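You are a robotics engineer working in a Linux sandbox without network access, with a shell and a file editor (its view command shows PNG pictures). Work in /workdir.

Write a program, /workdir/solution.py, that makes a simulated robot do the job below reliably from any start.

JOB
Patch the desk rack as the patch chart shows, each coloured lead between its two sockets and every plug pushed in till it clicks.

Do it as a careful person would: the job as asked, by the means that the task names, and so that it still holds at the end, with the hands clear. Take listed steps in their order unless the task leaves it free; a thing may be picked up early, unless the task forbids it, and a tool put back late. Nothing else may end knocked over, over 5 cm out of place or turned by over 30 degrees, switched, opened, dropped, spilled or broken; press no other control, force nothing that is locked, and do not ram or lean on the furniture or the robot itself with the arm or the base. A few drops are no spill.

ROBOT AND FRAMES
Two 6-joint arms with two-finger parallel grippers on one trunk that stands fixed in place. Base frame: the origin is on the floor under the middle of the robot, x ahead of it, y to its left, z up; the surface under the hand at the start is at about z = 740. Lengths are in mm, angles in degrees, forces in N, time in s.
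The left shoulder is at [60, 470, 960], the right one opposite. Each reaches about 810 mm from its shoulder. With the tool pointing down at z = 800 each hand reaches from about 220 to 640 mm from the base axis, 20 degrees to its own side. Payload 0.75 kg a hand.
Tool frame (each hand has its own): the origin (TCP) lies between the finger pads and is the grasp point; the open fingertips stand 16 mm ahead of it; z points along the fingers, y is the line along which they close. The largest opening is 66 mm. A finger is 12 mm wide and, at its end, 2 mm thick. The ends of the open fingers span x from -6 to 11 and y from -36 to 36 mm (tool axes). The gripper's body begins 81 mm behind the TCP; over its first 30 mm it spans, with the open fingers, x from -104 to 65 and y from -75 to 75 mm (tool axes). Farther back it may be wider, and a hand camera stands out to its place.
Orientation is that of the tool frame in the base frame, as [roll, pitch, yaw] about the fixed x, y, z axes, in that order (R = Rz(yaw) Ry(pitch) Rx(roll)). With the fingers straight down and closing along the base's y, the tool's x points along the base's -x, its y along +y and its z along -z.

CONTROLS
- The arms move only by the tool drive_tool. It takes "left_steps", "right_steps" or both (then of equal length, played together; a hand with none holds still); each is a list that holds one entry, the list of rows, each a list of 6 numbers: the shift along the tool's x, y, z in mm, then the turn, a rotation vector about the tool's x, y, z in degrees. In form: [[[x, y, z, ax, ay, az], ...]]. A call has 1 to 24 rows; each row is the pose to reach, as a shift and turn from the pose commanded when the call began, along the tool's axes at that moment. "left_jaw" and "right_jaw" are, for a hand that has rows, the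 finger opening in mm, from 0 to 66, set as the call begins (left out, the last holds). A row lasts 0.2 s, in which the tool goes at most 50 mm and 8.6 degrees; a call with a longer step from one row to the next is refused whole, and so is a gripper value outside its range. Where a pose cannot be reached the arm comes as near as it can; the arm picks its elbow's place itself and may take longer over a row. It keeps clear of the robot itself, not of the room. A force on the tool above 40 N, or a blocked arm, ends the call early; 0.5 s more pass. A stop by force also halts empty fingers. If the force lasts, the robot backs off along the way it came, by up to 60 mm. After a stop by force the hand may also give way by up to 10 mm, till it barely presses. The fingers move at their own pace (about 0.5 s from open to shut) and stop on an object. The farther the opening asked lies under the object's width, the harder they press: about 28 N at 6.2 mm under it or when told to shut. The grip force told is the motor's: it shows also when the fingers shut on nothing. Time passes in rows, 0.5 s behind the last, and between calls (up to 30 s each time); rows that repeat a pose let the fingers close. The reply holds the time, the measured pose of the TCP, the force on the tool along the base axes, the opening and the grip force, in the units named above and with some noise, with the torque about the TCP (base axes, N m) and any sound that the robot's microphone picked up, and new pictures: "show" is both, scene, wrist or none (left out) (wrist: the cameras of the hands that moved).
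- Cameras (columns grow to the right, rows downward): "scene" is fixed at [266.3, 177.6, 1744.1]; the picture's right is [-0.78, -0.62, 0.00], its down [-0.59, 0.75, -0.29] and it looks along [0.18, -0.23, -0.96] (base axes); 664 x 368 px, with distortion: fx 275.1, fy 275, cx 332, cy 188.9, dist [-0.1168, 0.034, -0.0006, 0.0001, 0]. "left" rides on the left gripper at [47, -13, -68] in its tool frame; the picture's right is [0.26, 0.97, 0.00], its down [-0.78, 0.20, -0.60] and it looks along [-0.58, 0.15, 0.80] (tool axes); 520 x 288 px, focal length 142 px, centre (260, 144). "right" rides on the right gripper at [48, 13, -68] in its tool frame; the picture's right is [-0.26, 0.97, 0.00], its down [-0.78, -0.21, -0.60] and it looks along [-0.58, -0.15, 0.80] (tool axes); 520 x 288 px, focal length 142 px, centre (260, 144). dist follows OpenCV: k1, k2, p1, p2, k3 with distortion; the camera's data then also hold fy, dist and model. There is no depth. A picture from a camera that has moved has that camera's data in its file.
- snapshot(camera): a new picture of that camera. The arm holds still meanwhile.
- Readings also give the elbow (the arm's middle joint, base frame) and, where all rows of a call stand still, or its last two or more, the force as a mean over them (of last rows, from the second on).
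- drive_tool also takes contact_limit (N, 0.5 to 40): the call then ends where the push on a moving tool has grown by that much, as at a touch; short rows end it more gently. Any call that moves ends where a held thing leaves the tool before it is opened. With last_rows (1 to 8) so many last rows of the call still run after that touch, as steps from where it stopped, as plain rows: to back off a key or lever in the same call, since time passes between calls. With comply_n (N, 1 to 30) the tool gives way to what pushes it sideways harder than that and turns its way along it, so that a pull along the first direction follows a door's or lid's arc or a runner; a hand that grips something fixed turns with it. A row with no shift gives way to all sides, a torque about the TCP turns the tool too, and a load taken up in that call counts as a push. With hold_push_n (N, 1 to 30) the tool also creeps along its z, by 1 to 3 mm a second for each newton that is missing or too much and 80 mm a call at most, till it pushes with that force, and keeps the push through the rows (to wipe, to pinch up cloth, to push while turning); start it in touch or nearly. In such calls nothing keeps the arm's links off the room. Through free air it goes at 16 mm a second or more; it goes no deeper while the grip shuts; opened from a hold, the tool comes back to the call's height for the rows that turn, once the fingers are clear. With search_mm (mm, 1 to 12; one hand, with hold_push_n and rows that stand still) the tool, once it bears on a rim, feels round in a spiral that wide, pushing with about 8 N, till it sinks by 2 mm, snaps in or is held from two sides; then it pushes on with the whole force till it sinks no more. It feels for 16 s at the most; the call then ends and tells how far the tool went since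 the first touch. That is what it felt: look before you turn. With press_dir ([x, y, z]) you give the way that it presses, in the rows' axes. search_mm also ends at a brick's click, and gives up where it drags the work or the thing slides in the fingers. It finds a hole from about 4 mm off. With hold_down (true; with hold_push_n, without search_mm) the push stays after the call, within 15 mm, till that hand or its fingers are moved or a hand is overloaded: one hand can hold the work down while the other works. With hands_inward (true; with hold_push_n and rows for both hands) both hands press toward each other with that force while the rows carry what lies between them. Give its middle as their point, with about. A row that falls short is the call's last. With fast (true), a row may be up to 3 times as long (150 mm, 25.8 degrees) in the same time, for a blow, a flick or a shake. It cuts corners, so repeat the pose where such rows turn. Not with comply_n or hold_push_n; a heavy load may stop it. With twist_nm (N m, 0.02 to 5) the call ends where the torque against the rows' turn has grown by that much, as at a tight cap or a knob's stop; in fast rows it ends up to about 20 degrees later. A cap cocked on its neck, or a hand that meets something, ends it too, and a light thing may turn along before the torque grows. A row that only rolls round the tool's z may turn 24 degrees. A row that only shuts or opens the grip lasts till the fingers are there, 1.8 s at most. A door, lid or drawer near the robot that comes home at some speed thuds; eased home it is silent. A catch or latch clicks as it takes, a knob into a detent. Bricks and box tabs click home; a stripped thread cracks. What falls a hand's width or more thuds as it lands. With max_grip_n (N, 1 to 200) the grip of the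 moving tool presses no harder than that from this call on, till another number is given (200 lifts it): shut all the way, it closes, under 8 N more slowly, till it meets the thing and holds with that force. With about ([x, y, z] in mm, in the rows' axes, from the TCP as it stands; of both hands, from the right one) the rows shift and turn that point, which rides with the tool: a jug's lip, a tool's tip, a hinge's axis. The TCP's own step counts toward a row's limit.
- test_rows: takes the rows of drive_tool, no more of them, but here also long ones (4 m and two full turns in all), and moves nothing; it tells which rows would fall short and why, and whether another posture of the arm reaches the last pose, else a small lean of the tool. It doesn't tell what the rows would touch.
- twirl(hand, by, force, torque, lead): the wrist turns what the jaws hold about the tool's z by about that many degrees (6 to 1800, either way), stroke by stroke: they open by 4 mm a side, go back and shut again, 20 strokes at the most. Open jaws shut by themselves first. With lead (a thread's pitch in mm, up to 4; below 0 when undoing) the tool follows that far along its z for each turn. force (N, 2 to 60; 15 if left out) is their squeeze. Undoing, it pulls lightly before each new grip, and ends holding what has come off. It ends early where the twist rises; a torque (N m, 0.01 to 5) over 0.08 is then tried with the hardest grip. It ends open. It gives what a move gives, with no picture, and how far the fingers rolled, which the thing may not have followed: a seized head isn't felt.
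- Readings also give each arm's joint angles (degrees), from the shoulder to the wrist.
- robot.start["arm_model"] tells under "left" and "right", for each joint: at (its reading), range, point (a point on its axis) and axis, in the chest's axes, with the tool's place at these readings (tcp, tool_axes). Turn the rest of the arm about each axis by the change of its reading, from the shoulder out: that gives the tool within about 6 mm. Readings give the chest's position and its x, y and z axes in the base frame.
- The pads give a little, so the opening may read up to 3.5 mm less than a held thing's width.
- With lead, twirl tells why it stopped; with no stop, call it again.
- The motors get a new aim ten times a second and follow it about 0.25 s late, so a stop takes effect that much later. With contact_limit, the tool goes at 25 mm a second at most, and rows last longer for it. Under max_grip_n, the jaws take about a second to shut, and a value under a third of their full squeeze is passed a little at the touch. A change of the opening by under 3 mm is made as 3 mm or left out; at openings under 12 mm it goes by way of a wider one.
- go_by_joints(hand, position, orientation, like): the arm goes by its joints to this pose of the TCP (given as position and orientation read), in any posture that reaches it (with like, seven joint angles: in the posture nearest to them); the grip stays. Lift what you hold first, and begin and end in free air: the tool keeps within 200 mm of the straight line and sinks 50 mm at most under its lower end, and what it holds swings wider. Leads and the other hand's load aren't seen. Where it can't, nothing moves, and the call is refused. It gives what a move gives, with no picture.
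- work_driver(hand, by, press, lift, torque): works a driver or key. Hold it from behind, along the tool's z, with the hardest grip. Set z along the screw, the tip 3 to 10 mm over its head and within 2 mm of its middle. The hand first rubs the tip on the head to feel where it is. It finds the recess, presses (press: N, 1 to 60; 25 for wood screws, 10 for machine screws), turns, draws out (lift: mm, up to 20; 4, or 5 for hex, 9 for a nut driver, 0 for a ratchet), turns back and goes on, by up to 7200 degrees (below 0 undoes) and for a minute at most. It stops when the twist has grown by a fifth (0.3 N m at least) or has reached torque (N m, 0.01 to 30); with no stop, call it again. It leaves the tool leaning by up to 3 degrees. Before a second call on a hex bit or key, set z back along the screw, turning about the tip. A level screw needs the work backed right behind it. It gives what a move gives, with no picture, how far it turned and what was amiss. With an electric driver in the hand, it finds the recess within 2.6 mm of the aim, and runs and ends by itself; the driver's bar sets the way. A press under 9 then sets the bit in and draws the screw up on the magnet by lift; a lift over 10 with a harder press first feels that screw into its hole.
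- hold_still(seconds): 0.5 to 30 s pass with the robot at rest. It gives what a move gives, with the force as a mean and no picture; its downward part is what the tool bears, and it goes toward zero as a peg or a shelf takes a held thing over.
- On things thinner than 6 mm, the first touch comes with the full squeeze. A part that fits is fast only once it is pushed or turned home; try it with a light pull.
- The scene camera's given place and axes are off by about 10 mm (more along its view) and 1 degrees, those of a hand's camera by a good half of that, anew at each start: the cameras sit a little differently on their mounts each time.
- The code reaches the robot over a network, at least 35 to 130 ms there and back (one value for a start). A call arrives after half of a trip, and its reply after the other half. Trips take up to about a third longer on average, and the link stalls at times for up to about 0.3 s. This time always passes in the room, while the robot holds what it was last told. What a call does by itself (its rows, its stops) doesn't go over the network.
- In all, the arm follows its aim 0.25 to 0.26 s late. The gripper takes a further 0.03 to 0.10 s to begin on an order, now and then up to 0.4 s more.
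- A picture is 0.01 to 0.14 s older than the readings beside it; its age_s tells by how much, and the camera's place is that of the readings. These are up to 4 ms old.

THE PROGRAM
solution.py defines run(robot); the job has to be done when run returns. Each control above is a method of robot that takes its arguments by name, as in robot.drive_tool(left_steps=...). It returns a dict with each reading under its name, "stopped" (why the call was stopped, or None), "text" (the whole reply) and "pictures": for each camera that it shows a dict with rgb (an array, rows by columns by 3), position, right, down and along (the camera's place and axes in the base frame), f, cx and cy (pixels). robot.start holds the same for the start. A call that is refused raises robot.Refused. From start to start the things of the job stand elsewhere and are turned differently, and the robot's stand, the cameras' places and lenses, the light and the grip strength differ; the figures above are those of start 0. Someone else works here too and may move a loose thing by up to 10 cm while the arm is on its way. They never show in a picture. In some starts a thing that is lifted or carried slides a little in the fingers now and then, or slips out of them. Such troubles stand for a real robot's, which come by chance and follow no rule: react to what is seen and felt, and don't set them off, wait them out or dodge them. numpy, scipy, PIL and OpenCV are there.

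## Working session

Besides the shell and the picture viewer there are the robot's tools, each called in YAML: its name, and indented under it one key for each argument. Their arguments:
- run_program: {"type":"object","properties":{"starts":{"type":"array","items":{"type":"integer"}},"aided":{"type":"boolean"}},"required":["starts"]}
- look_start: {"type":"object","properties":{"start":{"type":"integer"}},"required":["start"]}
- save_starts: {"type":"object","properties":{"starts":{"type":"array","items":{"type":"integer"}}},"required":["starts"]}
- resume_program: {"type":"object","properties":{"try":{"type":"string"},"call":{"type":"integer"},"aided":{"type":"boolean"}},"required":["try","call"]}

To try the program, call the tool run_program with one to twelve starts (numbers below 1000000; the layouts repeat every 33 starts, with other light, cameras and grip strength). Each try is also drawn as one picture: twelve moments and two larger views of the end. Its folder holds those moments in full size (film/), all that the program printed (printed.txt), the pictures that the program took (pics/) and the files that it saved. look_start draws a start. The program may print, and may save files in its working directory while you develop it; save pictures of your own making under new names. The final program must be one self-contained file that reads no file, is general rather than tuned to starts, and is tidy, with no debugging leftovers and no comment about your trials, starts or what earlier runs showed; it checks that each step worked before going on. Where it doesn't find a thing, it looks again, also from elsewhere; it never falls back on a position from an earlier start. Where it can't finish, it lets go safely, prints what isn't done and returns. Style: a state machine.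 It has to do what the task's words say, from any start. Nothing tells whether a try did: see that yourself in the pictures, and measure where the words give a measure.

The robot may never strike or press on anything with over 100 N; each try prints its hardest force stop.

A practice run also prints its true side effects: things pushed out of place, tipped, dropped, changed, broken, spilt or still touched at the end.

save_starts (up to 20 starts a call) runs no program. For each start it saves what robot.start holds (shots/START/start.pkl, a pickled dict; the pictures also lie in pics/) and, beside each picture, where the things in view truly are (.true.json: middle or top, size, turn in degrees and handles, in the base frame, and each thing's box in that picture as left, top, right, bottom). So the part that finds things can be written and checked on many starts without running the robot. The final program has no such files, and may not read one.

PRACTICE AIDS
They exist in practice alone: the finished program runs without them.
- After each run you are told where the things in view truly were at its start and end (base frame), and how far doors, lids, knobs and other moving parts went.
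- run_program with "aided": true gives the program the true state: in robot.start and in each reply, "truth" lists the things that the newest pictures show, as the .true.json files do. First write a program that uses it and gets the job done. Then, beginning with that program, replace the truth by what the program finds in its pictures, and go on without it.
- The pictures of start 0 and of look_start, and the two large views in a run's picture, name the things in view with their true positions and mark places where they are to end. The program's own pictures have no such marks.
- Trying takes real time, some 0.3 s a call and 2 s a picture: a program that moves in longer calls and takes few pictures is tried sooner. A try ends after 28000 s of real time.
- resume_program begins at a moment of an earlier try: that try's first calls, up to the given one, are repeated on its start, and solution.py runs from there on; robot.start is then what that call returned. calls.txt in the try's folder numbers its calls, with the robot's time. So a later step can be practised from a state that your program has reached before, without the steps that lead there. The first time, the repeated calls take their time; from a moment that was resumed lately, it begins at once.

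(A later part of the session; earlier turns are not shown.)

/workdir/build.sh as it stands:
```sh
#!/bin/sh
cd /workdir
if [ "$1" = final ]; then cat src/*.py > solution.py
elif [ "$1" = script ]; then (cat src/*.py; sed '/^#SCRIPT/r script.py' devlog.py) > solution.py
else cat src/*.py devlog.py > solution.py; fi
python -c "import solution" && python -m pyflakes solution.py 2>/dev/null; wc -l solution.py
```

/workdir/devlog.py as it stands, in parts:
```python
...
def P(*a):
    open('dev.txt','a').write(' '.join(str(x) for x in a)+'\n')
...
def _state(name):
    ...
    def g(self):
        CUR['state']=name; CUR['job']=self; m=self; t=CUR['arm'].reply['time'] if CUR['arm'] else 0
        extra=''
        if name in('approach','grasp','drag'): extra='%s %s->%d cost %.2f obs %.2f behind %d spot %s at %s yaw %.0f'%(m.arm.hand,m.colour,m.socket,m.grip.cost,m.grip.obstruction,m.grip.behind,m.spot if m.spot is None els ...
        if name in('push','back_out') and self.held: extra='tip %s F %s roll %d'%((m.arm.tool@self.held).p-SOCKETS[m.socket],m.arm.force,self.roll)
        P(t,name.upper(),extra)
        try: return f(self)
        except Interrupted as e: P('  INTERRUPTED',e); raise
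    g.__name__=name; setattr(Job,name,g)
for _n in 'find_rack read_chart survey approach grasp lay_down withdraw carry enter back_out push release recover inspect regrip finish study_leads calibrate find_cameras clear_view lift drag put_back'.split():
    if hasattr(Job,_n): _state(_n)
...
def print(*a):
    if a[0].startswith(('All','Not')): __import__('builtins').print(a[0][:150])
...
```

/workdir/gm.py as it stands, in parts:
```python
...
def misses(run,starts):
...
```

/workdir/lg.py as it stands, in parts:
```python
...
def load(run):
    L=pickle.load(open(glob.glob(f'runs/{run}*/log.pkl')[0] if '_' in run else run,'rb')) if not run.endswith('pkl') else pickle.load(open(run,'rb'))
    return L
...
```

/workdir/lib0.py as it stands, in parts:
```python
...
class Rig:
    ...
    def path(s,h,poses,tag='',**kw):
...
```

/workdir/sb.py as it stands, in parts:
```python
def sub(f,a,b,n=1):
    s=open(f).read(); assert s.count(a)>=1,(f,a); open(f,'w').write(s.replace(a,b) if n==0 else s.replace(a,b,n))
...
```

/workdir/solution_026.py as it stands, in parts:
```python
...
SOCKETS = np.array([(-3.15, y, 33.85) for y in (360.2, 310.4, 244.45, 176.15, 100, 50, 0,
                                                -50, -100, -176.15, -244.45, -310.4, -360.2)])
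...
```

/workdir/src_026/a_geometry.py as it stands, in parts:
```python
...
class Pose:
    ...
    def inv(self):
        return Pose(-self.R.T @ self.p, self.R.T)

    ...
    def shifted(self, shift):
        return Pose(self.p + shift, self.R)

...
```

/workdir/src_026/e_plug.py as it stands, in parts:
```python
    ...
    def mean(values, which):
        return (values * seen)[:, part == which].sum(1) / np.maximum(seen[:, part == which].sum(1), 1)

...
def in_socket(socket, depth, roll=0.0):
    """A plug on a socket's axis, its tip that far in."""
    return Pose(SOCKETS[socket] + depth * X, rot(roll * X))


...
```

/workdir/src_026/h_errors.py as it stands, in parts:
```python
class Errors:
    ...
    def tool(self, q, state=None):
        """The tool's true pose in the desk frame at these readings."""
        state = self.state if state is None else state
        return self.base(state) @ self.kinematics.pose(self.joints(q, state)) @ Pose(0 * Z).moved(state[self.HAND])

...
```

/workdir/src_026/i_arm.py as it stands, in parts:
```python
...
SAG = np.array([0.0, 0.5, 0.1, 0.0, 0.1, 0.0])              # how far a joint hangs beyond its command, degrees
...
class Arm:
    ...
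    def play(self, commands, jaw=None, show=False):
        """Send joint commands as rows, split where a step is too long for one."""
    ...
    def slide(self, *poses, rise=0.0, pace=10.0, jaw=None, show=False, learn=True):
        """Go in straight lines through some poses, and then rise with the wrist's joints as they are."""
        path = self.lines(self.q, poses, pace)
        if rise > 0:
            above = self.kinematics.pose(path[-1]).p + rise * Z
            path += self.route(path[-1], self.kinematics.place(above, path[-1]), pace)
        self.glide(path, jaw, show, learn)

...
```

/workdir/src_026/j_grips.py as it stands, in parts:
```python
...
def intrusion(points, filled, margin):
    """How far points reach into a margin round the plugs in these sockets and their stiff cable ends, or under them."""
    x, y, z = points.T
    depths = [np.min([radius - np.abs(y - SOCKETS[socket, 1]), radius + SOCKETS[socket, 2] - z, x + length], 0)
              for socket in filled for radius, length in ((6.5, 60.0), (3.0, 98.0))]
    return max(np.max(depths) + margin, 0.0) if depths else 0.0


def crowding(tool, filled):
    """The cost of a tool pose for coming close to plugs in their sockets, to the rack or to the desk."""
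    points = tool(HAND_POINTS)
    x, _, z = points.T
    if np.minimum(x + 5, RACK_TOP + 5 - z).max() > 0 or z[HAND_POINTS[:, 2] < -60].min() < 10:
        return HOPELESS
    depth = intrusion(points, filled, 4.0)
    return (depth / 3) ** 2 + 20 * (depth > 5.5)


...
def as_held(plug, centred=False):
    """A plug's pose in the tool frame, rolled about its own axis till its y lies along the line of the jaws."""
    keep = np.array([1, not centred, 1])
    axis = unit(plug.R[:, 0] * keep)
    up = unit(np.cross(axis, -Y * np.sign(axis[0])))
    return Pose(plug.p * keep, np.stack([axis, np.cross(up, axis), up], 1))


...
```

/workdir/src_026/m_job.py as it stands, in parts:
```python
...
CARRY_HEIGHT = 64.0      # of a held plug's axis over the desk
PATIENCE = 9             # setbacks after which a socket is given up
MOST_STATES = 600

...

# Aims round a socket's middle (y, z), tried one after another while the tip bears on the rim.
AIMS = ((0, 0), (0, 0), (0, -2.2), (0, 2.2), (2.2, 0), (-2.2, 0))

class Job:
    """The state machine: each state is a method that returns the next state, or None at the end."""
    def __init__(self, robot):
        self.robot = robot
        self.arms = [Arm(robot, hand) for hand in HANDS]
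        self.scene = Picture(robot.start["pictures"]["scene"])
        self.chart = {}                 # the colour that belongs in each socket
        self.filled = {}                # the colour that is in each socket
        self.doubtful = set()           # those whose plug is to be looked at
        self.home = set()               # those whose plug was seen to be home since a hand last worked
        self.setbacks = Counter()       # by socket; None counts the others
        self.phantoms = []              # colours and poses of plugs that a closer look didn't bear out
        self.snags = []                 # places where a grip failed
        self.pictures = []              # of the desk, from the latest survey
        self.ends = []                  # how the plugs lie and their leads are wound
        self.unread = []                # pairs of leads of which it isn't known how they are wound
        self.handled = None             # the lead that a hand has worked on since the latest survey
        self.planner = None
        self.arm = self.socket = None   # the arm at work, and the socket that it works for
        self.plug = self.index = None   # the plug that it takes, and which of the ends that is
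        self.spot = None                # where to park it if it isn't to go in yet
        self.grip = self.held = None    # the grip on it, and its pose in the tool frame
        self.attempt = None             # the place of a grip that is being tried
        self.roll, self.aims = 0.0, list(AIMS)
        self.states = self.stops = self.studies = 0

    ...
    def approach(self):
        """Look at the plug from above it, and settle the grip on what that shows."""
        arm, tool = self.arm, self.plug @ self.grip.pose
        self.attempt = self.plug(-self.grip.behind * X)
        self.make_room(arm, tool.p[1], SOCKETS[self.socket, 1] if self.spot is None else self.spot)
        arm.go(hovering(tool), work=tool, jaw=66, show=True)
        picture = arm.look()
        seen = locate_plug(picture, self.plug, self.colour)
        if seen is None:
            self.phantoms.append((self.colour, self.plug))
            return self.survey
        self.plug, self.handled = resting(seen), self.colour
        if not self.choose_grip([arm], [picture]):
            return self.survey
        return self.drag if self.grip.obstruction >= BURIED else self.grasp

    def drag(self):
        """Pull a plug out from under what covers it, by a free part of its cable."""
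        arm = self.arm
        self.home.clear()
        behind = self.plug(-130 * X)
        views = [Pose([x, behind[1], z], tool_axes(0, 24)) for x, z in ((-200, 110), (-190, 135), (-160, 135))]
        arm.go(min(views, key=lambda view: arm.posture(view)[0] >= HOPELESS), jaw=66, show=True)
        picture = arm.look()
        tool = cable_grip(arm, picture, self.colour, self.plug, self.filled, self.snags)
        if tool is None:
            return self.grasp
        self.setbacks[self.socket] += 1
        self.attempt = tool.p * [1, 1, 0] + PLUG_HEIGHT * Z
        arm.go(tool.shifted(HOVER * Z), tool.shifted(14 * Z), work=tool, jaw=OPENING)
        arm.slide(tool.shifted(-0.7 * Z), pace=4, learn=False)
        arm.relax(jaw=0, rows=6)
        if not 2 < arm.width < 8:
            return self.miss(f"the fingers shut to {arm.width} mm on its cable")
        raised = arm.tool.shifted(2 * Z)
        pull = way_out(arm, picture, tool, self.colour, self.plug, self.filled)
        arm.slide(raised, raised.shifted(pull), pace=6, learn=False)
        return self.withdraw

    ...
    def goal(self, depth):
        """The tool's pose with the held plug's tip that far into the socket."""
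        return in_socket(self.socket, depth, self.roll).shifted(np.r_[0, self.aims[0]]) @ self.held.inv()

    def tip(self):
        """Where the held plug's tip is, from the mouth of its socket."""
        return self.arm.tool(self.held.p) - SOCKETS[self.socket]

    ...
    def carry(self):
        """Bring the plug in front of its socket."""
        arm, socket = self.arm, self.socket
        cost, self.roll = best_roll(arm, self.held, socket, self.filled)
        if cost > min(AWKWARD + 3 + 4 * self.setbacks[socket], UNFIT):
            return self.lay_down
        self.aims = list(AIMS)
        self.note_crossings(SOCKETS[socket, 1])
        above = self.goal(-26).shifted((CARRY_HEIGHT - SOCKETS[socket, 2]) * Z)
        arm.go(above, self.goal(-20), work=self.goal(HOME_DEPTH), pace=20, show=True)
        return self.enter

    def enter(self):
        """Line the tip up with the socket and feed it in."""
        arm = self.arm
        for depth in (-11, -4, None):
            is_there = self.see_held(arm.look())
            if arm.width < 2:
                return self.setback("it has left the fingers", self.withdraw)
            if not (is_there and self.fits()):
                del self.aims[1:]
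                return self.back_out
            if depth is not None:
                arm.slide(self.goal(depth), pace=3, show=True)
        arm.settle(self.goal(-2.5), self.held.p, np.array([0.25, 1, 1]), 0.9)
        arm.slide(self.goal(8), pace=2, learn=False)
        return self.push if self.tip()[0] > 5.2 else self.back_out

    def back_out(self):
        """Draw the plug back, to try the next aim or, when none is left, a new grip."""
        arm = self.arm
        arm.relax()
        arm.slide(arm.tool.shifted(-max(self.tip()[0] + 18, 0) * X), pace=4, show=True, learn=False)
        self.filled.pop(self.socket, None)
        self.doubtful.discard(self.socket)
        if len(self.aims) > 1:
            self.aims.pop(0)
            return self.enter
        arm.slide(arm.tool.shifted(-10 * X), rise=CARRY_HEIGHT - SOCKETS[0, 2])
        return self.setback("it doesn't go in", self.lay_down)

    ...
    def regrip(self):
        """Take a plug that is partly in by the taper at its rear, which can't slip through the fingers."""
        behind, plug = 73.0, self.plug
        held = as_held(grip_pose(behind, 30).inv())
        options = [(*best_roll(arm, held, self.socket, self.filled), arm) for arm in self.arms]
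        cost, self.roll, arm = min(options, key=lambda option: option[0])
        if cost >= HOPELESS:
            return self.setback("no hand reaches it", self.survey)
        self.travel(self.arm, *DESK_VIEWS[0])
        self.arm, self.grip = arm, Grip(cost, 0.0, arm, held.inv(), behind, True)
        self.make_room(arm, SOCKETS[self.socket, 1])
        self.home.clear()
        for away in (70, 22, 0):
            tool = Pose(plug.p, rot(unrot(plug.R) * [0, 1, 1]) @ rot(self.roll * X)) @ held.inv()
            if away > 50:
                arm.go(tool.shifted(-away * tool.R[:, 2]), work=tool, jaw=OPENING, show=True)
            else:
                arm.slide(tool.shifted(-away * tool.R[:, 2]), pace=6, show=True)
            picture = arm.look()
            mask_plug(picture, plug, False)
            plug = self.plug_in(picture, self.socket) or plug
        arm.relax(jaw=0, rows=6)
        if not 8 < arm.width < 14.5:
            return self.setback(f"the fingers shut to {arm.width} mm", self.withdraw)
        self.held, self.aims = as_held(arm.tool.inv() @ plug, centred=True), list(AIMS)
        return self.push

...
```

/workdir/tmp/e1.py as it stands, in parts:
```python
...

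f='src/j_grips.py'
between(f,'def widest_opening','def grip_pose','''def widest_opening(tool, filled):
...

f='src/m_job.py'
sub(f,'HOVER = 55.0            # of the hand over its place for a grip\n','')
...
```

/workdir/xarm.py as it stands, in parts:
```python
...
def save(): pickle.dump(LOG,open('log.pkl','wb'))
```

```bash
cd /workdir && python tl.py 24 78 400 424; echo; python tl.py 23 39 520 544; echo; python tl.py 23 64 200 230; echo; python tl.py 22 41 1060 1084; cat sb.py; sed -n 1,60p src/e_plug.py
```

```text
404.6 LIFT 
 way_up [0 0 0] bite 6.6 
 see 72 (49, 0.59) blue like 0.74 60 tip [-50.3 -60.94 55.52] ax [3.52 1.83] inhand [45.39 -0.79 36.2] [-0.67 29.83] w 12.5 
407.7 CARRY 
411.3 ENTER 
 see 73 (48, 0.44) blue like 0.70 56 tip [-24.68 47.69 31.87] ax [-0.04 -0.3] inhand [45.41 -0.61 36.19] [-0.65 29.9] w 12.5 
 see 74 (47, 0.43) blue like 0.71 56 tip [-14.5 49.24 31.77] ax [-0.09 -0.79] inhand [45.31 -0.57 36.31] [-0.68 30.39] w 12.5 
 see 75 (50, 0.43) blue like 0.70 56 tip [-6.07 49. 33.85] ax [0.29 0.21] inhand [45.34 -0.81 36.27] [-0.91 30.25] w 12.5 
 settle 0.66 [-0.11 -0.61 0.23] q [59.15 56.9 57.14 -30.11 47.16 -100.51] 
419.3 BACK_OUT tip [1.87 1.9 -1.18] F [-8. -8. 1.6] roll 10 
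422.8 ENTER 
 see 76 (37, 0.45) blue like 0.70 58 tip [-22.93 47.32 21.91] ax [-1.2 1.86] inhand [46.72 -0.63 33.63] [-0.72 27.19] w 12.5 
422.8 BACK_OUT tip [-19.78 -2.68 -11.94] F [-1.6 -3.8 -2.7] roll 10 
 FAIL it doesn't go in 

524.0 LIFT 
 way_up [0 0 0] bite 5.2 
 see 72 (36, 0.25) blue like 0.96 67 tip [-52.88 -73.49 65.04] ax [20.48 4.02] inhand [37.5 -0.19 33.04] [0.3 30.45] w 12.6 
527.2 CARRY 
531.4 ENTER 
 see 73 (33, 0.32) blue like 0.98 54 tip [-23.77 47.95 30.11] ax [-0.11 -0.25] inhand [37.62 -0.22 32.93] [0.46 30.37] w 12.6 
 see 74 (31, 0.28) blue like 0.98 55 tip [-15.05 49.2 30.64] ax [0.41 -0.22] inhand [37.6 -0.27 32.9] [0.42 30.28] w 12.6 
 see 75 (25, 0.25) blue like 0.98 56 tip [-6.53 49.08 34.] ax [0.11 0.28] inhand [37.71 -0.22 32.73] [0.53 30.09] w 12.6 
 settle 0.66 [-0.61 -0.16 0.62] q [50.77 55.52 63.64 -21.41 23.08 -105.24] 
539.6 BACK_OUT tip [4.27 1.82 -4.14] F [-3.2 -3.8 -0.6] roll 26 
543.6 ENTER 
 see 76 (34, 0.32) blue like 0.97 58 tip [-22.53 48.04 28.29] ax [-2.48 5.89] inhand [39.96 -0.43 27.83] [-0.1 23.08] w 12.3 
543.6 BACK_OUT tip [-19.38 -1.96 -5.56] F [-1. -2.6 -1.2] roll 26 
 FAIL it doesn't go in 

203.3 ENTER 
 see 39 (38, 0.34) blue like 0.93 47 tip [-21.48 46.03 29.83] ax [0.1 -0.6] inhand [38.88 -0.55 33.43] [0.04 30.37] w 12.5 
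 see 39 (38, 0.34) blue like 0.93 46 tip [-21.48 46.02 29.82] ax [0.12 -0.66] inhand [38.87 -0.54 33.43] [0.05 30.43] w 12.5 
 see 40 (35, 0.34) blue like 0.93 48 tip [-13.41 49.44 30.74] ax [-0.69 0.16] inhand [38.95 -0.41 33.35] [0.41 29.86] w 12.5 
 see 40 (35, 0.34) blue like 0.94 48 tip [-13.41 49.46 30.76] ax [-0.63 0.16] inhand [38.95 -0.44 33.34] [0.35 29.89] w 12.5 
 see 41 (37, 0.33) blue like 0.92 49 tip [-7.71 49.04 33.19] ax [0.22 -0.36] inhand [38.92 -0.44 33.38] [0.29 30.07] w 12.5 
 see 41 (37, 0.33) blue like 0.93 49 tip [-7.71 49.02 33.28] ax [0.12 -0.15] inhand [38.97 -0.46 33.3] [0.29 29.84] w 12.5 
 settle 0.43 [-0.34 0.13 -0.4] q [51.09 55.73 62.66 -20.36 24.66 -103.25] 
214.7 BACK_OUT tip [2.12 1.72 -2.13] F [-10.5 -10.5 1.4] roll 26 
218.7 ENTER 
 see 42 (38, 0.34) blue like 0.92 51 tip [-22.37 48.49 28.31] ax [-1.07 2.] inhand [39.9 -0.26 31.45] [0.42 27.53] w 12.5 
 see 42 (38, 0.34) blue like 0.93 50 tip [-22.37 48.45 28.35] ax [-1.17 2.11] inhand [39.93 -0.24 31.4] [0.45 27.4] w 12.5 
 see 43 (34, 0.33) blue like 0.92 49 tip [-14.11 49.97 34.22] ax [0.05 0.53] inhand [39.94 -0.5 31.35] [0.25 27.09] w 12.5 
 see 43 (34, 0.33) blue like 0.91 48 tip [-14.11 49.95 34.17] ax [0.11 0.47] inhand [39.92 -0.47 31.38] [0.22 27.18] w 12.5 
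 see 44 (36, 0.34) blue like 0.93 49 tip [-6.79 50.69 33.85] ax [0.47 -0.12] inhand [39.87 -0.56 31.54] [0.04 27.56] w 12.5 
 see 44 (36, 0.34) blue like 0.93 49 tip [-6.79 50.55 33.99] ax [0.12 0.22] inhand [39.96 -0.5 31.36] [0.21 27.1] w 12.5 
 settle 0.74 [-1.14 0.69 -0.] q [50.38 56.01 61.05 -13.05 26.71 -110.83] 
226.1 BACK_OUT tip [4.39 0.5 -0.32] F [-5.5 -5.7 -0.4] roll 26 
229.7 ENTER 
 see 45 (37, 0.34) blue like 0.87 51 tip [-22.11 49.53 27.09] ax [-0.66 1.75] inhand [40.69 -0.63 29.66] [-0.1 25.06] w 12.5 
 see 45 (37, 0.34) blue like 0.87 49 tip [-22.11 49.51 27.05] ax [-0.62 1.67] inhand [40.68 -0.59 29.68] [-0.1 25.15] w 12.5 
229.7 BACK_OUT tip [-18.96 -0.47 -6.76] F [-1.4 -2.4 -1.5] roll 26 
 FAIL it doesn't go in 

1063.2 LIFT 
 way_up [0 0 0] bite 4.5 
 see 161 (39, 0.25) green like 0.52 41 tip [-25.11 -215.51 71.22] ax [13.42 8.72] inhand [39.54 -0.68 31.76] [-0.23 25.49] w 12.3 
 see 161 (39, 0.25) green like 0.55 42 tip [-25.13 -215.46 71.3] ax [13.39 8.97] inhand [39.58 -0.73 31.7] [-0.22 25.24] w 12.3 
1066.7 CARRY 
1071.1 ENTER 
 see 162 (22, 0.2) green like 0.59 45 tip [-23.65 -50.17 32.35] ax [-0.63 -0.32] inhand [39.7 -0.15 31.58] [0.51 25.27] w 12.3 
 see 162 (22, 0.2) green like 0.60 44 tip [-23.63 -50.32 32.5] ax [-0.93 0.1] inhand [39.78 -0.03 31.43] [0.73 24.81] w 12.3 
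 see 163 (27, 0.26) green like 0.60 43 tip [-15. -52. 33.27] ax [-0.02 -1.06] inhand [39.52 -0.17 31.86] [0.44 26.17] w 12.3 
 see 163 (27, 0.26) green like 0.60 43 tip [-15.01 -51.98 33.24] ax [0.03 -1.15] inhand [39.51 -0.18 31.89] [0.4 26.26] w 12.3 
 see 164 (26, 0.22) green like 0.60 45 tip [-7.17 -51.16 32.77] ax [0.55 -0.81] inhand [39.45 -0.32 31.98] [0.23 26.89] w 12.3 
 see 164 (26, 0.22) green like 0.60 45 tip [-7.17 -51.13 32.76] ax [0.6 -0.84] inhand [39.44 -0.35 31.99] [0.18 26.93] w 12.3 
 settle 0.73 [-0.06 -0.67 0.29] q [51.7 54.66 60.72 -24.5 40.96 -112.29] 
1079.6 BACK_OUT tip [1.5 2.47 -3.91] F [-9.8 -8.3 1.4] roll 10 
1083.3 ENTER 
 see 165 (19, 0.18) green like 0.55 45 tip [-21.74 -53.16 29.31] ax [-1.34 7.81] inhand [41.93 -0.21 24.94] [0.33 17.84] w 12.1 
 see 165 (19, 0.18) green like 0.57 44 tip [-21.75 -53.21 29.29] ax [-1.34 7.71] inhand [41.92 -0.16 24.94] [0.35 17.94] w 12.1 
1083.3 BACK_OUT tip [-18.59 -3.16 -4.54] F [6.3 7.7 -1.8] roll 10 
 FAIL it doesn't go in 
def sub(f,a,b,n=1):
    s=open(f).read(); assert s.count(a)>=1,(f,a); open(f,'w').write(s.replace(a,b) if n==0 else s.replace(a,b,n))
def between(f,a,b,new):
    s=open(f).read(); i=s.index(a); j=s.index(b,i) if b else len(s); open(f,'w').write(s[:i]+new+s[j:])


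# ---------------------------------------------------------------- plugs
# A plug's frame: origin at its tip, x the way it points. Its parts are given by their distance behind the tip.

PLUG_HEIGHT, HOME_DEPTH, CABLE_LENGTH = 6.8, 25.0, 350.0
HAIRPIN = 50.0      # between the plugs of a slack lead
FLANK, RING, SHOULDER, BAND, HEEL = range(5)
BODY, BY_BAND, ON_BAND, BESIDE, NOSE = range(5)
Sighting = namedtuple("Sighting", "plug agreeing likeness")


def plug_edges():
    """Edge points of a plug: distance behind the tip, radius, angle from the side facing the camera, kind, group."""
    rows = []

    def add(behind, radius, angle, kind):
        group = rows[-1][-1] + 1 if rows else 0
        rows.extend([*row, kind, group] for row in zip(*np.broadcast_arrays(behind, radius, angle)))

    for angle in (-90, 90):
        for behind in (np.linspace(28, 38, 7), np.linspace(40, 50, 6), np.linspace(65, 73, 5)):
            add(behind, np.interp(behind, [28, 57, 73], [6.2, 6.52, 6.18]), angle, FLANK)
    for behind in (8.2, 12.93):
        add(behind, 3.17, np.linspace(-40, 40, 5), RING)
    add(25.26, 5.8, np.linspace(-50, 50, 9), SHOULDER)
    for behind in (52.16, 62.1):
        add(behind, 6.52, np.linspace(-55, 55, 11), BAND)
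    for side in (-1, 1):
        add(80.6, 4.2, side * np.linspace(42, 58, 3), HEEL)
    rows = np.array(rows)
    return rows[:, 0], rows[:, 1], np.radians(rows[:, 2]), rows[:, 3].astype(int), rows[:, 4].astype(int)


PLUG_EDGES = plug_edges()


def plug_points(tip, axis, eye, behind, radius, angle):
    """Points on the surface of plugs (tips and axes may be batches), as seen from an eye."""
    tip, axis = tip[..., None, :], axis[..., None, :]
    toward = eye - tip
    toward = toward - axis * (toward * axis).sum(-1, keepdims=True)
    distance = np.linalg.norm(toward, axis=-1)
    toward = unit(toward)
    limit = np.arccos(np.minimum(radius / distance, 0.9))
    angle = np.clip(angle, -limit, limit)[..., None]
    across = np.cross(axis, toward)
    return tip - behind[:, None] * axis + radius[:, None] * (np.cos(angle) * toward + np.sin(angle) * across)


def plug_pixels(picture, plug, behind, radius, angle):
    return picture.project(picture.camera, plug_points(plug.p, plug.R[:, 0], picture.camera.p, behind, radius, angle))


def telling_colour(colour):
    """The direction in colour that tells a plug from the desk, lit or in shadow."""
    if colour == "white":
        return np.array([0.1, 0.5, 0.85])
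    paint = np.array(PAINTS[colour][0], float)
    return paint - unit(WOOD) * (paint @ unit(WOOD))
```

```bash
cd /workdir && awk '$2>590 && $2<790' runs/026_start512/calls.txt | awk '{printf "%s:%s ", $1,$2}'; echo; cat script.py | head -40; grep -h " PUSH" runs/02[1-57]_*/dev.txt | sed 's/.*tip \[//' | awk '{printf "%d\n", $1*2}' | sort -n | uniq -c | awk '{printf "%.1f:%d ", $2/2,$1}'; sed -n '/^def locate_plug/,/^def mask_plug/p' src/e_plug.py | head -60
```

```text
221:591.1 222:592.0 223:593.9 224:597.2 225:600.8 226:603.1 227:605.1 228:606.7 229:609.2 230:610.4 231:611.6 232:612.9 233:614.1 234:615.3 235:616.8 236:618.2 237:620.6 238:623.4 239:627.5 240:630.0 241:638.4 242:644.0 243:649.2 244:651.5 245:653.4 246:658.2 247:659.7 248:662.9 249:664.7 250:667.8 251:674.4 252:677.0 253:680.3 254:686.8 255:689.0 256:692.5 257:698.9 258:701.6 259:704.9 260:713.1 261:715.3 262:720.4 263:727.1 264:729.8 265:733.4 266:737.9 267:739.5 268:745.8 269:748.0 270:751.4 271:757.4 272:760.0 273:762.9 274:770.0 275:774.2 276:777.7 277:780.0 278:781.8 279:783.2 280:786.5 281:787.9 
VARIANT={0:'BP',28:'GP',29:'BP',31:'GP',13:'GP',22:'BP',1:'BP',23:'GI',26:'BI',14:'GI',6:'BL',4:'GT'}
USED=Counter()
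def _script(self,ends,wanted):
    job=CUR['job']; v=VARIANT[CUR['start']]; USED['n']+=1
    if USED['n']>24:
        job.states=10**3; return None
    def loose(c): return sorted((k for k,e in enumerate(ends) if e.colour[0]==c and e.socket is None),key=lambda k:-ends[k].y)
    def y(k): return ends[k].y
    def x(k): return job.loose[k][1](-55*X)[0]+55
    F=job.filled
    def seat(c,i,s):
        L=loose(c)
        if s in F or not L or USED[s]>=4: return None
        k=L[i]; push=self.pushing(s,())
        if min(a+b for a,b in zip(ends[k].taking,push))>20 and s==5 and USED['h']<2:
            USED['h']+=1; return k,s,(-45.,-92.)
        USED[s]+=1; return k,s,None
    def park(c,i,s,spot,cond,n=2):
        L=loose(c); key=(c,i,spot[1] if c in 'wg' else 0)
        if len(L)!=n or USED[key]>=2 or not cond(L[i]): return None
        USED[key]+=1; return L[i],s,spot
    R=[]
    if v[0]=='B':
        if 1 not in F:
            R+=[lambda:park('y',0,4,(-55.,412.),lambda k:y(k)<385),lambda:park('y',-1,3,(-55.,362.),lambda k:y(k)<345)]
        R+=[lambda:seat('r',0,1),lambda:seat('r',-1,2)]
    elif 4 not in F and 3 not in F:
        y0=USED.setdefault('y0',max([300]+[y(k) for k in loose('y')]))
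        R+=[lambda:park('r',0,1,(-50.,y0+110),lambda k:y(k)<y0+70),lambda:park('r',-1,2,(-50.,y0+60),lambda k:y(k)<y0+30)]
    G=loose('g')
    if v[1]=='P' and 10 not in F:
        R+=[lambda:park('g',0,7,(-90.,-266.),lambda k:y(k)<-262 and (y(k)<-276 or x(k)>-75))]
    if v[1]=='T':
        if 11 not in F: R+=[lambda:park('g',-1,7,(-50.,-368.),lambda k:y(k)>-345)]
        R+=[lambda:seat('g',0,11)]
    else:
        if v[1]!='P': R+=[lambda:park('g',0,7,(-45.,-260.),lambda k:y(k)<-276)]
        R+=[lambda:seat('g',-1,11)]
    if v[1]=='P' and 10 not in F:
        R+=[lambda:park('g',0,7,(-90.,-268.),lambda k:y(k)>-245 or y(k)<-280 or x(k)>-75,1)]
5.0:4 5.5:27 6.0:107 6.5:193 7.0:135 7.5:57 8.0:13 8.5:3 16.5:1 21.5:1 22.5:1 23.5:1 def locate_plug(picture, prior, colour):
    """The pose of a plug that a close picture shows about at a prior pose, be it propped up, or None."""
    seen, turned = (recognise_plug(picture, way, colour, [6, 5, 2, 0.1, 3, 6]) for way in either_way(prior))
    if seen.agreeing < max(60, turned.agreeing):
        eye = picture.camera.p
        for _, plug in find_plugs(picture, colour):
            middle = plug(-50 * X)
            for height in (PLUG_HEIGHT, 18, 30, 42) if np.linalg.norm(middle - prior(-50 * X)) < 45 else ():
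                raised = plug.shifted((eye - middle) * (height - middle[2]) / (eye - middle)[2])
                other = recognise_plug(picture, raised, colour, [4, 3, 5, 0.1, 10, 5])
                seen = other if other.agreeing > seen.agreeing + 8 else seen
    return seen.plug if seen.likeness > 0.5 and seen.agreeing > 32 else None
```

```bash
cd /workdir && cp script.py script_old.py && python - <<'E'
from sb import *
f='src/m_job.py'
sub(f,'PATIENCE = 9             # setbacks','PATIENCE = 15            # setbacks')
sub(f,'MOST_STATES = 600','MOST_STATES = 800')
sub(f,'''# Aims round a socket's middle (y, z), tried one after another while the tip bears on the rim.
AIMS = ((0, 0), (0, 0), (0, -2.2), (0, 2.2), (2.2, 0), (-2.2, 0))''','''# Aims round a socket's middle (y, z), tried in turn while the tip bears on the rim.
AIMS = ((0, 0), (0, 0), (0, -2.2), (0, 2.2), (2.2, 0), (-2.2, 0))''')
sub(f,'''        self.phantoms = []  ''','''        self.misses = Counter()         # how often a tip has failed to enter each socket
        self.phantoms = []  ''')
sub(f,'''        self.roll, self.aims = 0.0, list(AIMS)
''','''        self.roll, self.tries = 0.0, 0  # the held plug's roll at its socket, and the tries left for this grip
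''')
sub(f,'''        if seen is None:
            self.phantoms.append((self.colour, self.plug))
            return self.survey
        self.plug, self.handled''','''        if seen is None:
            self.grip = None
            return self.drag if lies_under(self.plug, self.filled) else self.dismiss
        self.plug, self.handled''')
sub(f,'''    def drag(self):''','''    def dismiss(self):
        """Doubt a plug that a closer look didn't bear out."""
        self.phantoms.append((self.colour, self.plug))
        return self.survey

    def drag(self):''')
sub(f,'''        if tool is None:
            return self.grasp
        self.setbacks[self.socket] += 1
''','''        if tool is None:
            return self.grasp if self.grip else self.dismiss
        self.setbacks[self.socket] += 1
        self.handled = self.colour
''')
sub(f,'if not 2 < arm.width < 8:','if not 1 < arm.width < 8:')
sub(f,'''        return in_socket(self.socket, depth, self.roll).shifted(np.r_[0, self.aims[0]]) @ self.held.inv()''',
'''        aim = AIMS[self.misses[self.socket] % len(AIMS)]
        return in_socket(self.socket, depth, self.roll).shifted(np.r_[0, aim]) @ self.held.inv()''')
sub(f,'''        self.aims = list(AIMS)
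        self.note''','''        self.tries = len(AIMS)
        self.note''')
sub(f,'''                del self.aims[1:]
''','''                self.tries = 0
''')
sub(f,'''        arm.slide(self.goal(8), pace=2, learn=False)
        return self.push if self.tip()[0] > 5.2 else self.back_out''','''        for depth in (8, 10.5):
            arm.slide(self.goal(depth), pace=2, learn=False)
            if self.tip()[0] > 5.2:
                return self.push
            if self.tip()[0] < 3.6:
                break
        return self.back_out''')
sub(f,'''        if len(self.aims) > 1:
            self.aims.pop(0)
            return self.enter
''','''        self.misses[self.socket] += self.tries > 0
        self.tries -= 1
        if self.tries > 0:
            return self.enter
''')
sub(f,'''        self.held, self.aims = as_held(arm.tool.inv() @ plug, centred=True), list(AIMS)
''','''        self.held, self.tries = as_held(arm.tool.inv() @ plug, centred=True), len(AIMS)
''')
sub('src/j_grips.py','''def crowding(tool, filled):''','''def lies_under(plug, filled):
    """Whether a plug on the desk lies under one in a socket."""
    return intrusion(plug(-np.arange(25, 80, 5)[:, None] * X), filled, 8.0) > 0


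def crowding(tool, filled):''')
E
grep -n "aims" src/*.py devlog.py
cat > script.py <<'E'
_init=Job.__init__
class _R:
    def __init__(s,robot):
        s.robot=robot; s.Refused=robot.Refused
        s.start=dict(pickle.load(open('/workdir/shots/512/start.pkl','rb')) if 'arm_model' not in robot.start else {})
        s.start.update(robot.start)
        s.start['pictures']={'scene':robot.snapshot(camera='scene')['pictures']['scene']}
    def __getattr__(s,n): return getattr(s.robot,n)
def _new(self,robot):
    P(sorted(robot.start))
    _init(self,_R(robot))
    for arm in self.arms:
        arm.command=arm.q-SAG
        arm.play([arm.command]*4,jaw=66,show=True)
    self.filled=dict(FILLED)
FILLED={1:'red',2:'red',5:'blue',9:'blue',6:'white',7:'green',11:'green'}
Job.__init__=_new
E
sed -i 's/regrip finish study_leads/regrip dismiss finish study_leads/' devlog.py
python - <<'E'
import sys; sys.path.insert(0,'/workdir')
from sb import *
sub('/workdir/devlog.py',"if name in('approach','grasp','drag'): extra","if name in('approach','grasp','drag') and m.grip: extra")
E
./build.sh script; ls shots | head -50 | tr '\n' ' '
```

```text
2561 solution.py
0 1 10 11 12 13 14 15 16 17 18 19 2 20 21 22 23 24 25 26 27 28 29 3 30 31 32 4 5 6 7 8 9 
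```

```bash
cd /workdir && cat > en.py <<'E'
import re,glob,sys,numpy as np
np.set_printoptions(suppress=True,precision=2,linewidth=200)
rows=[]
for f in sorted(glob.glob('runs/%s_*/dev.txt'%sys.argv[1])):
    hand=None; miss=0; st=None
    for l in open(f):
        m=re.match(r'[0-9.]+ APPROACH (\w+) \w+->(\d+)',l)
        if m: hand,sock=m.group(1),int(m.group(2)); miss=0
        m=re.match(r'\s+settle ([0-9.]+) \[(.*?)\] q \[(.*?)\]',l)
        if m: st=np.array(m.group(2).split(),float); q=np.array(m.group(3).split(),float)
        m=re.match(r'[0-9.]+ (PUSH|BACK_OUT) tip \[(.*?)\] F \[(.*?)\] roll (\S+)',l)
        if m and st is not None:
            tip=np.array(m.group(2).split(),float); F=np.array(m.group(3).split(),float)
            s=1 if hand=='left' else -1
            rows.append([miss,sock,s,tip[0]>3.6,st[0],s*st[1],st[2],tip[0],s*tip[1],tip[2],F[0],s*F[1],F[2],float(m.group(4))*-s]); st=None; miss+=1
R=np.array(rows); F=R[R[:,0]==0]
print('first tries',len(F),'ok',F[:,3].mean())
for ok in (1,0):
    G=F[F[:,3]==ok]; print('ok',ok,len(G),'settle',G[:,4:7].mean(0),G[:,4:7].std(0),'tip',G[:,7:10].mean(0),G[:,7:10].std(0),'F',G[:,10:13].mean(0))
for s in sorted(set(F[:,1])):
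  for h in (1,-1):
    G=F[(F[:,1]==s)&(F[:,2]==h)]
    if len(G): K=G[G[:,3]==1]; print(int(s),h,len(G),'fail',int((1-G[:,3]).sum()),'tip ok',K[:,7:10].mean(0),K[:,7:10].std(0))
for a,b in ((-2,-.5),(-.5,-.15),(-.15,.15),(.15,.5),(.5,2)):
    G=F[(F[:,6]>=a)&(F[:,6]<b)]; H=F[(F[:,5]>=a)&(F[:,5]<b)]; print(a,b,'z',len(G),round(1-G[:,3].mean(),3),'y',len(H),round(1-H[:,3].mean(),3))
for k in range(1,6):
    G=R[R[:,0]==k]; print('try',k,len(G),G[:,3].sum())
E
python en.py '02[1-57]'
```

```text
first tries 547 ok 0.9488117001828154
ok 1 519 settle [-0.66 -0.   -0.07] [0.98 0.54 0.68] tip [ 6.84 -0.23 -0.36] [0.62 0.46 0.7 ] F [-1.78  0.69 -0.68]
ok 0 28 settle [-0.46  0.32 -0.73] [0.8  0.63 1.44] tip [ 0.3  -1.75 -4.82] [1.43 1.2  2.39] F [-9.39  5.38  0.22]
1 1 54 fail 0 tip ok [ 7.09 -0.02 -0.49] [0.53 0.3  0.53]
2 1 53 fail 1 tip ok [ 6.97 -0.08 -0.37] [0.56 0.24 0.61]
3 1 54 fail 4 tip ok [ 6.9  -0.03 -0.2 ] [0.51 0.3  0.66]
4 1 55 fail 8 tip ok [ 6.67 -0.51 -0.01] [0.61 0.83 0.86]
5 1 12 fail 0 tip ok [ 6.69 -0.02 -0.73] [0.34 0.33 0.63]
5 -1 45 fail 4 tip ok [ 6.53 -0.42 -0.32] [0.72 0.44 0.93]
6 1 34 fail 2 tip ok [ 6.55 -0.3  -0.57] [0.51 0.43 0.44]
6 -1 20 fail 1 tip ok [ 6.57 -0.3  -0.57] [0.58 0.29 0.71]
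7 -1 58 fail 7 tip ok [ 6.48 -0.47 -0.19] [0.64 0.58 0.78]
9 -1 54 fail 0 tip ok [ 6.95 -0.18 -0.38] [0.54 0.3  0.66]
10 -1 54 fail 1 tip ok [ 7.1  -0.14 -0.53] [0.55 0.31 0.57]
11 -1 54 fail 0 tip ok [ 7.1  -0.25 -0.43] [0.63 0.35 0.6 ]
-2 -0.5 z 90 0.044 y 81 0.012
-0.5 -0.15 z 124 0.04 y 128 0.039
-0.15 0.15 z 111 0.045 y 115 0.07
0.15 0.5 z 133 0.038 y 127 0.016
0.5 2 z 72 0.042 y 95 0.126
try 1 33 25.0
try 2 9 0.0
try 3 9 9.0
try 4 2 1.0
try 5 2 1.0
```

```bash
cd /workdir && ls *.py | tr '\n' ' '; python - <<'E'
import pickle
L=pickle.load(open('runs/025_start93/log.pkl','rb'))
for e in L:
    if e['kind']=='look' and e['state']=='enter':
        t=e['rep']['truth']; print(type(t), (t.keys() if isinstance(t,dict) else len(t)))
        tt=t if isinstance(t,list) else list(t.values())[0]
        print(tt[:4]); break
E
```

```text
ba0.py ba1.py ba2.py ba3.py cam0.py ch0.py ch1.py col0.py dev.py devlog.py dq.py dw.py ek.py en.py ev.py ev2.py exp1.py exp2.py exp3.py exp4.py exp5.py f0.py f1.py f2.py f3.py fe.py fe2.py fe3.py fv.py gm.py ih.py ih2.py k1.py k10.py k2.py k3.py k4.py k5.py k6.py k7.py k8.py k9.py lg.py lib0.py mont.py nb.py nb2.py nb3.py od.py p1.py p2.py p3.py p4.py pb1.py pd.py pm.py pv.py r1.py r2.py r3.py r4.py r5.py r6.py r7.py r8.py rc.py rm1.py rm2.py rp.py rv.py sb.py script.py script_old.py sm.py solution.py solution_026.py sv.py t1.py t2.py t3.py tc.py tc2.py tc3.py tc4.py tl.py ts.py tv.py tw.py um.py v1.py v2.py v3.py v4.py v5.py v6.py v7.py v8.py v9.py xarm.py z1.py <class 'list'> 15
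[{'name': 'red patch lead', 'centre': [358.0, 248.0, 753.0], 'corners': [[326.0, 309.0, 757.0], [305.0, 223.0, 743.0], [419.0, 143.0, 747.0], [449.0, 301.0, 773.0]], 'top_z': 773.0}, {'name': 'red patch plug', 'centre': [490.0, 301.0, 773.0], 'size': [14.0, 14.0, 82.0], 'yaw': -90.0, 'tilt': 90, 'foot_top_z': [765.0, 781.0]}, {'name': 'red patch plug', 'centre': [447.0, 113.0, 747.0], 'size': [14.0, 14.0, 82.0], 'yaw': -137.0, 'tilt': 90, 'foot_top_z': [740.0, 754.0]}, {'name': 'yellow patch lead', 'centre': [361.0, 375.0, 744.0], 'corners': [[441.0, 405.0, 747.0], [306.0, 409.0, 743.0], [312.0, 334.0, 743.0], [447.0, 354.0, 747.0]], 'top_z': 747.0}]
```

```bash
cd /workdir && cat > en2.py <<'E'
import pickle,glob,sys,numpy as np
np.set_printoptions(suppress=True,precision=2,linewidth=200)
from solution_026 import SOCKETS
rows=[]
for f in sorted(glob.glob('runs/02[2-57]_*/log.pkl')):
    L=pickle.load(open(f,'rb')); last=None; org=None
    for e in L:
        if e['kind']=='look':
            o=e['origin']; org=np.array([min((471+32,471+82),key=lambda v:abs(v-o[0])),round((o[1]+10)/50)*50-10,740])
        if e['kind']=='plug' and e['state']=='enter': last=e
        if e['kind']=='take' and e['state'] in('push','back_out') and last is not None:
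            p,R=last['plug']; mid=p-41*R[:,0]
            T=[t for t in last['rep'].get('truth',[]) if t['name']==last['colour']+' patch plug']
            if T:
                t=min(T,key=lambda t:np.linalg.norm(np.array(t['centre'])-org-mid)); d=mid-(np.array(t['centre'])-org)
                s=np.abs(SOCKETS[:,1]-p[1]).argmin(); side=1 if last['h']=='left' else -1
                if np.abs(d).max()<8: rows.append([s,side,e['state']=='push',*d,np.degrees(R[2,0]),90-t['tilt'],p[2]-SOCKETS[s,2]])
            last=None
    del L
R=np.array(rows); np.save('tmp/en2.npy',R)
for s in sorted(set(R[:,0])):
  for h in (1,-1):
    for ok in (1,0):
      G=R[(R[:,0]==s)&(R[:,1]==h)&(R[:,2]==ok)]
      if len(G): print(int(s),h,ok,len(G),G[:,3:].mean(0),G[:,3:6].std(0))
print(SOCKETS[0])
E
python en2.py
```

```text
1 1 1 47 [-3.38  0.41 -0.1  -0.04 -0.3  -0.34] [0.31 0.31 0.37]
2 1 1 46 [-3.45  0.52  0.2  -0.13 -0.13 -0.33] [0.27 0.3  0.45]
2 1 0 1 [-3.54 -0.08 -0.16 -0.02  0.   -0.03] [0. 0. 0.]
3 1 1 48 [-3.47  0.12 -0.04 -0.02  0.77 -0.19] [0.29 0.34 0.38]
3 1 0 4 [-3.48 -0.22 -0.15 -0.1   1.75 -0.57] [0.24 0.14 0.53]
4 1 1 47 [-3.61 -0.42 -0.12 -0.05  0.91 -0.35] [0.42 0.77 0.68]
4 1 0 17 [-3.59 -0.24  0.42 -0.12  0.65 -0.16] [0.28 0.93 1.15]
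5 1 1 10 [-3.46 -0.07  0.68 -0.09 -1.2  -0.04] [0.3  0.33 0.23]
5 -1 1 36 [-3.23  0.53  0.09 -0.01 -0.33 -0.52] [0.38 0.44 0.45]
5 -1 0 10 [-3.35  0.61  0.03  0.81 -1.1  -1.94] [0.34 0.37 0.44]
6 1 1 28 [-3.32 -0.09  0.4  -0.1  -1.04 -0.74] [0.3  0.42 0.37]
6 1 0 3 [-3.11 -0.07  0.61  0.96 -2.33  0.78] [0.23 0.37 0.25]
6 -1 1 19 [-3.28  0.28  0.33 -0.13 -0.89 -0.09] [0.37 0.32 0.35]
6 -1 0 1 [-3.58  0.44  0.72 -0.11 -1.   -1.2 ] [0. 0. 0.]
7 -1 1 48 [-3.52  0.47  0.39 -0.04  0.06 -0.07] [0.37 0.61 0.74]
7 -1 0 22 [-3.88  0.42  1.19  1.07 -0.27 -0.85] [0.45 0.43 0.88]
9 -1 1 47 [-3.46  0.1   0.22 -0.21 -0.06 -0.25] [0.34 0.37 0.41]
10 -1 1 47 [-3.37 -0.18  0.47 -0.11 -0.98 -0.12] [0.34 0.33 0.42]
10 -1 0 1 [-3.9  -0.74  0.36 -0.18 -1.   -0.62] [0. 0. 0.]
11 -1 1 47 [-3.34 -0.09 -0.12 -0.16  0.34 -0.57] [0.36 0.32 0.42]
[ -3.15 360.2   33.85]
```

```bash
cd /workdir && python - <<'E'
from sb import *
sub('src/m_job.py','''# Aims round a socket's middle (y, z), tried in turn while the tip bears on the rim.
AIMS = ((0, 0), (0, 0), (0, -2.2), (0, 2.2), (2.2, 0), (-2.2, 0))''','''# Aims round a socket's middle (y, z), tried in turn while the tip bears on the rim; the arm dips as it reaches out.
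AIMS = ((0, 0.6), (0, 1.6), (0, 2.4), (1.8, 0.8), (-1.8, 0.8), (0, -1.2))''')
sub('script.py',"pickle.load(open('/workdir/shots/512/start.pkl','rb')) if 'arm_model' not in robot.start else {}","pickle.load(open('/workdir/shots/512/start.pkl','rb'))")
E
./build.sh script
```

```text
2561 solution.py
```

save_starts:
  starts: [512]

```text
shots/512: start.pkl, pics/000_scene.true.json, pics/000_right.true.json, pics/000_left.true.json
```

resume_program:
  try: "026_start512"
  call: 250
  aided: true

```text
start 512: the program ran to its end; ended at 1517 s after 359 calls; force stops 1, the hardest at 40 N; side effects: none; picture: runs/029_start512/film.png
truly, at the start (base frame, mm): red patch lead middle [292.0, 71.0, 744.0]; red patch plug middle [418.0, 64.0, 747.0], turned -105.0 degrees; red patch plug middle [405.0, 14.0, 747.0], turned -105.0 degrees; yellow patch lead middle [248.0, 195.0, 744.0]; yellow patch plug middle [369.0, 231.0, 747.0], turned -85.0 degrees; yellow patch plug middle [374.0, 179.0, 747.0], turned -85.0 degrees; blue patch lead middle [292.0, -156.0, 744.0]; blue patch plug middle [420.0, -201.0, 747.0], turned -119.0 degrees; blue patch plug middle [371.0, -246.0, 747.0], turned -123.0 degrees; white patch lead middle [310.0, -178.0, 750.0]; white patch plug middle [356.0, -62.0, 747.0], turned -36.0 degrees; white patch plug middle [428.0, -108.0, 748.0], turned -50.0 degrees; green patch lead middle [311.0, -327.0, 744.0]; green patch plug middle [437.0, -321.0, 747.0], turned -99.0 degrees; green patch plug middle [429.0, -372.0, 747.0], turned -99.0 degrees
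truly, at the end (base frame, mm): red patch lead middle [372.0, 218.0, 763.0]; red patch plug middle [487.0, 184.0, 774.0], turned -91.0 degrees; red patch plug middle [487.0, 250.0, 774.0], turned -90.0 degrees; yellow patch lead middle [373.0, 78.0, 763.0]; yellow patch plug middle [487.0, 40.0, 774.0], turned -91.0 degrees; yellow patch plug middle [487.0, 116.0, 774.0], turned -89.0 degrees; blue patch lead middle [396.0, -153.0, 767.0]; blue patch plug middle [487.0, -11.0, 774.0], turned -89.0 degrees; blue patch plug middle [487.0, -236.0, 773.0], turned -89.0 degrees; white patch lead middle [382.0, -168.0, 763.0]; white patch plug middle [487.0, -303.0, 774.0], turned 88.0 degrees; white patch plug middle [487.0, -60.0, 774.0], turned 91.0 degrees; green patch lead middle [382.0, -248.0, 771.0]; green patch plug middle [487.0, -111.0, 774.0], turned -88.0 degrees; green patch plug middle [486.0, -369.0, 774.0], turned -92.0 degrees
All leads are patched.
```

```bash
cd /workdir && grep -E "APPROACH|LAY|FAIL|DRAG|BACK|CARRY|DISMISS|loose|plan|cable_grip|way_out|GRASP|way_up|INTERR" runs/029_start512/dev.txt | cut -c1-210
```

```text
  loose [13, 14] y(-28,369,3) y(-35,423,6) w(-2,-50,-1)
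  plan [bg=2] 38.3 w-50>10 y366>3 y417>4
721.9 APPROACH right white->10 cost 7.51 obs 7.50 behind 42 spot None at [ -2.43 -50.32] yaw -1
728.5 DRAG 
  cable_grip (array([-142.31,  -64.37,   14.76]), np.float64(18.265663913809323))
  way_out [-23.29 -86.93   0.  ]
  loose [17, 18] y(-35,423,6) y(-28,369,3) w(-43,-184,-39)
  plan [bg=2 gw=2] 15.2 w-150>10 y366>3 y417>4
754.1 APPROACH right white->10 cost 0.41 obs 0.00 behind 57 spot None at [ -42.85 -184.14] yaw -39
761.1 GRASP right white->10 cost 0.41 obs 0.00 behind 57 spot None at [ -43.89 -184.8 ] yaw -40
  way_up [-50 -16   0] bite 6.7
774.0 CARRY 
800.2 BACK_OUT tip [-11.74  35.85   1.46] F [-14.5  26.8   0.2] roll -10
  INTERRUPTED stopped in row 3 (right hand): the force on the tool passed its limit at 40 N (the readings are from after the stop); the commanded pose is now the measured one
  FAIL enter ended early: stopped in row 3 (right hand): the force on the tool passed its limit at 40 N (the readings are from after the stop); the commanded pose is now the measured one
812.0 PUT_BACK 
  loose [29, 30] y(-35,423,6) y(-27,368,2) w(-43,-200,-40)
  plan [bg=2 gw=2] 28.5 w-165>10 y366>3 y417>4
831.1 APPROACH right white->10 cost 1.23 obs 0.22 behind 72 spot None at [ -43.38 -200.26] yaw -40
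837.7 DRAG right white->10 cost 5.48 obs 4.48 behind 72 spot None at [ -43.79 -202.15] yaw -41
  cable_grip (array([-165.4 , -118.27,   14.76]), np.float64(-19.375814568298093))
  way_out [ 0. 90.  0.]
  loose [33, 34] y(-35,424,7) y(-28,369,3) w(-32,-91,-17)
  plan [bg=2 gw=2] 17.5 w-75>10 y366>3 y417>4
864.3 APPROACH right white->10 cost 3.05 obs 1.44 behind 42 spot None at [-31.8  -90.78] yaw -17
870.6 GRASP right white->10 cost 3.75 obs 2.14 behind 42 spot None at [-31.58 -90.75] yaw -16
  way_up [ 0 -8  0] bite 3.0
888.1 CARRY 
  INTERRUPTED stopped in row 13 (right hand): the held thing left the tool; the commanded pose is now the measured one
  FAIL carry ended early: stopped in row 13 (right hand): the held thing left the tool; the commanded pose is now the measured one
  loose [40, 41] y(-28,369,3) y(-36,424,7) w(-118,-152,120)
  plan [bg=2 bw=2 gw=2] 20.9 w-199>10 y367>3 y417>4
900.3 APPROACH right white->10 cost 2.29 obs 0.21 behind 49 spot None at [-117.58 -151.62] yaw 120
909.9 GRASP right white->10 cost 0.75 obs 0.74 behind 42 spot None at [ -83.68 -253.18] yaw -66
  way_up [0 0 0] bite 7.1
931.0 CARRY 
943.3 BACK_OUT tip [-9.84  9.1  -1.34] F [ 5.1 13.2 -2. ] roll -10
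  FAIL it doesn't go in
949.3 LAY_DOWN 
  loose [48, 49] y(-28,369,3) y(-35,423,7) w(-58,-278,-60)
  plan [bg=2 bw=2 gw=2] 5.4 w-230>10 y366>3 y417>4
968.6 APPROACH right white->10 cost 0.01 obs 0.00 behind 42 spot None at [ -57.84 -277.55] yaw -60
976.7 GRASP right white->10 cost 0.00 obs 0.00 behind 42 spot None at [ -62.11 -276.16] yaw -59
  way_up [0 0 0] bite 6.5
988.6 CARRY 
  loose [58, 59] y(-28,369,3) y(-35,423,6)
  plan [bg=2 bw=2 gw=2] 5.2 y366>3 y417>4
1024.1 APPROACH left yellow->3 cost 0.33 obs 0.00 behind 42 spot None at [-27.59 369.19] yaw 3
1028.7 GRASP left yellow->3 cost 0.33 obs 0.00 behind 42 spot None at [-28.55 369.32] yaw 3
  way_up [0 0 0] bite 5.4
1041.2 CARRY 
  loose [68, 69] y(-79,389,51)
  plan [bg=2 bw=2 gw=2] 5.6 y346>4
1074.4 APPROACH left yellow->4 cost 0.01 obs 0.00 behind 42 spot None at [-78.97 388.84] yaw 51
1079.6 GRASP left yellow->4 cost 0.01 obs 0.00 behind 42 spot None at [-79.77 388.8 ] yaw 51
  way_up [0 0 0] bite 5.4
1092.8 CARRY 
  FAIL it isn't home
  FAIL it isn't home
  FAIL it isn't home
  FAIL it isn't home
  FAIL it isn't home
  FAIL it isn't home
  FAIL it isn't home
  FAIL it isn't home
```

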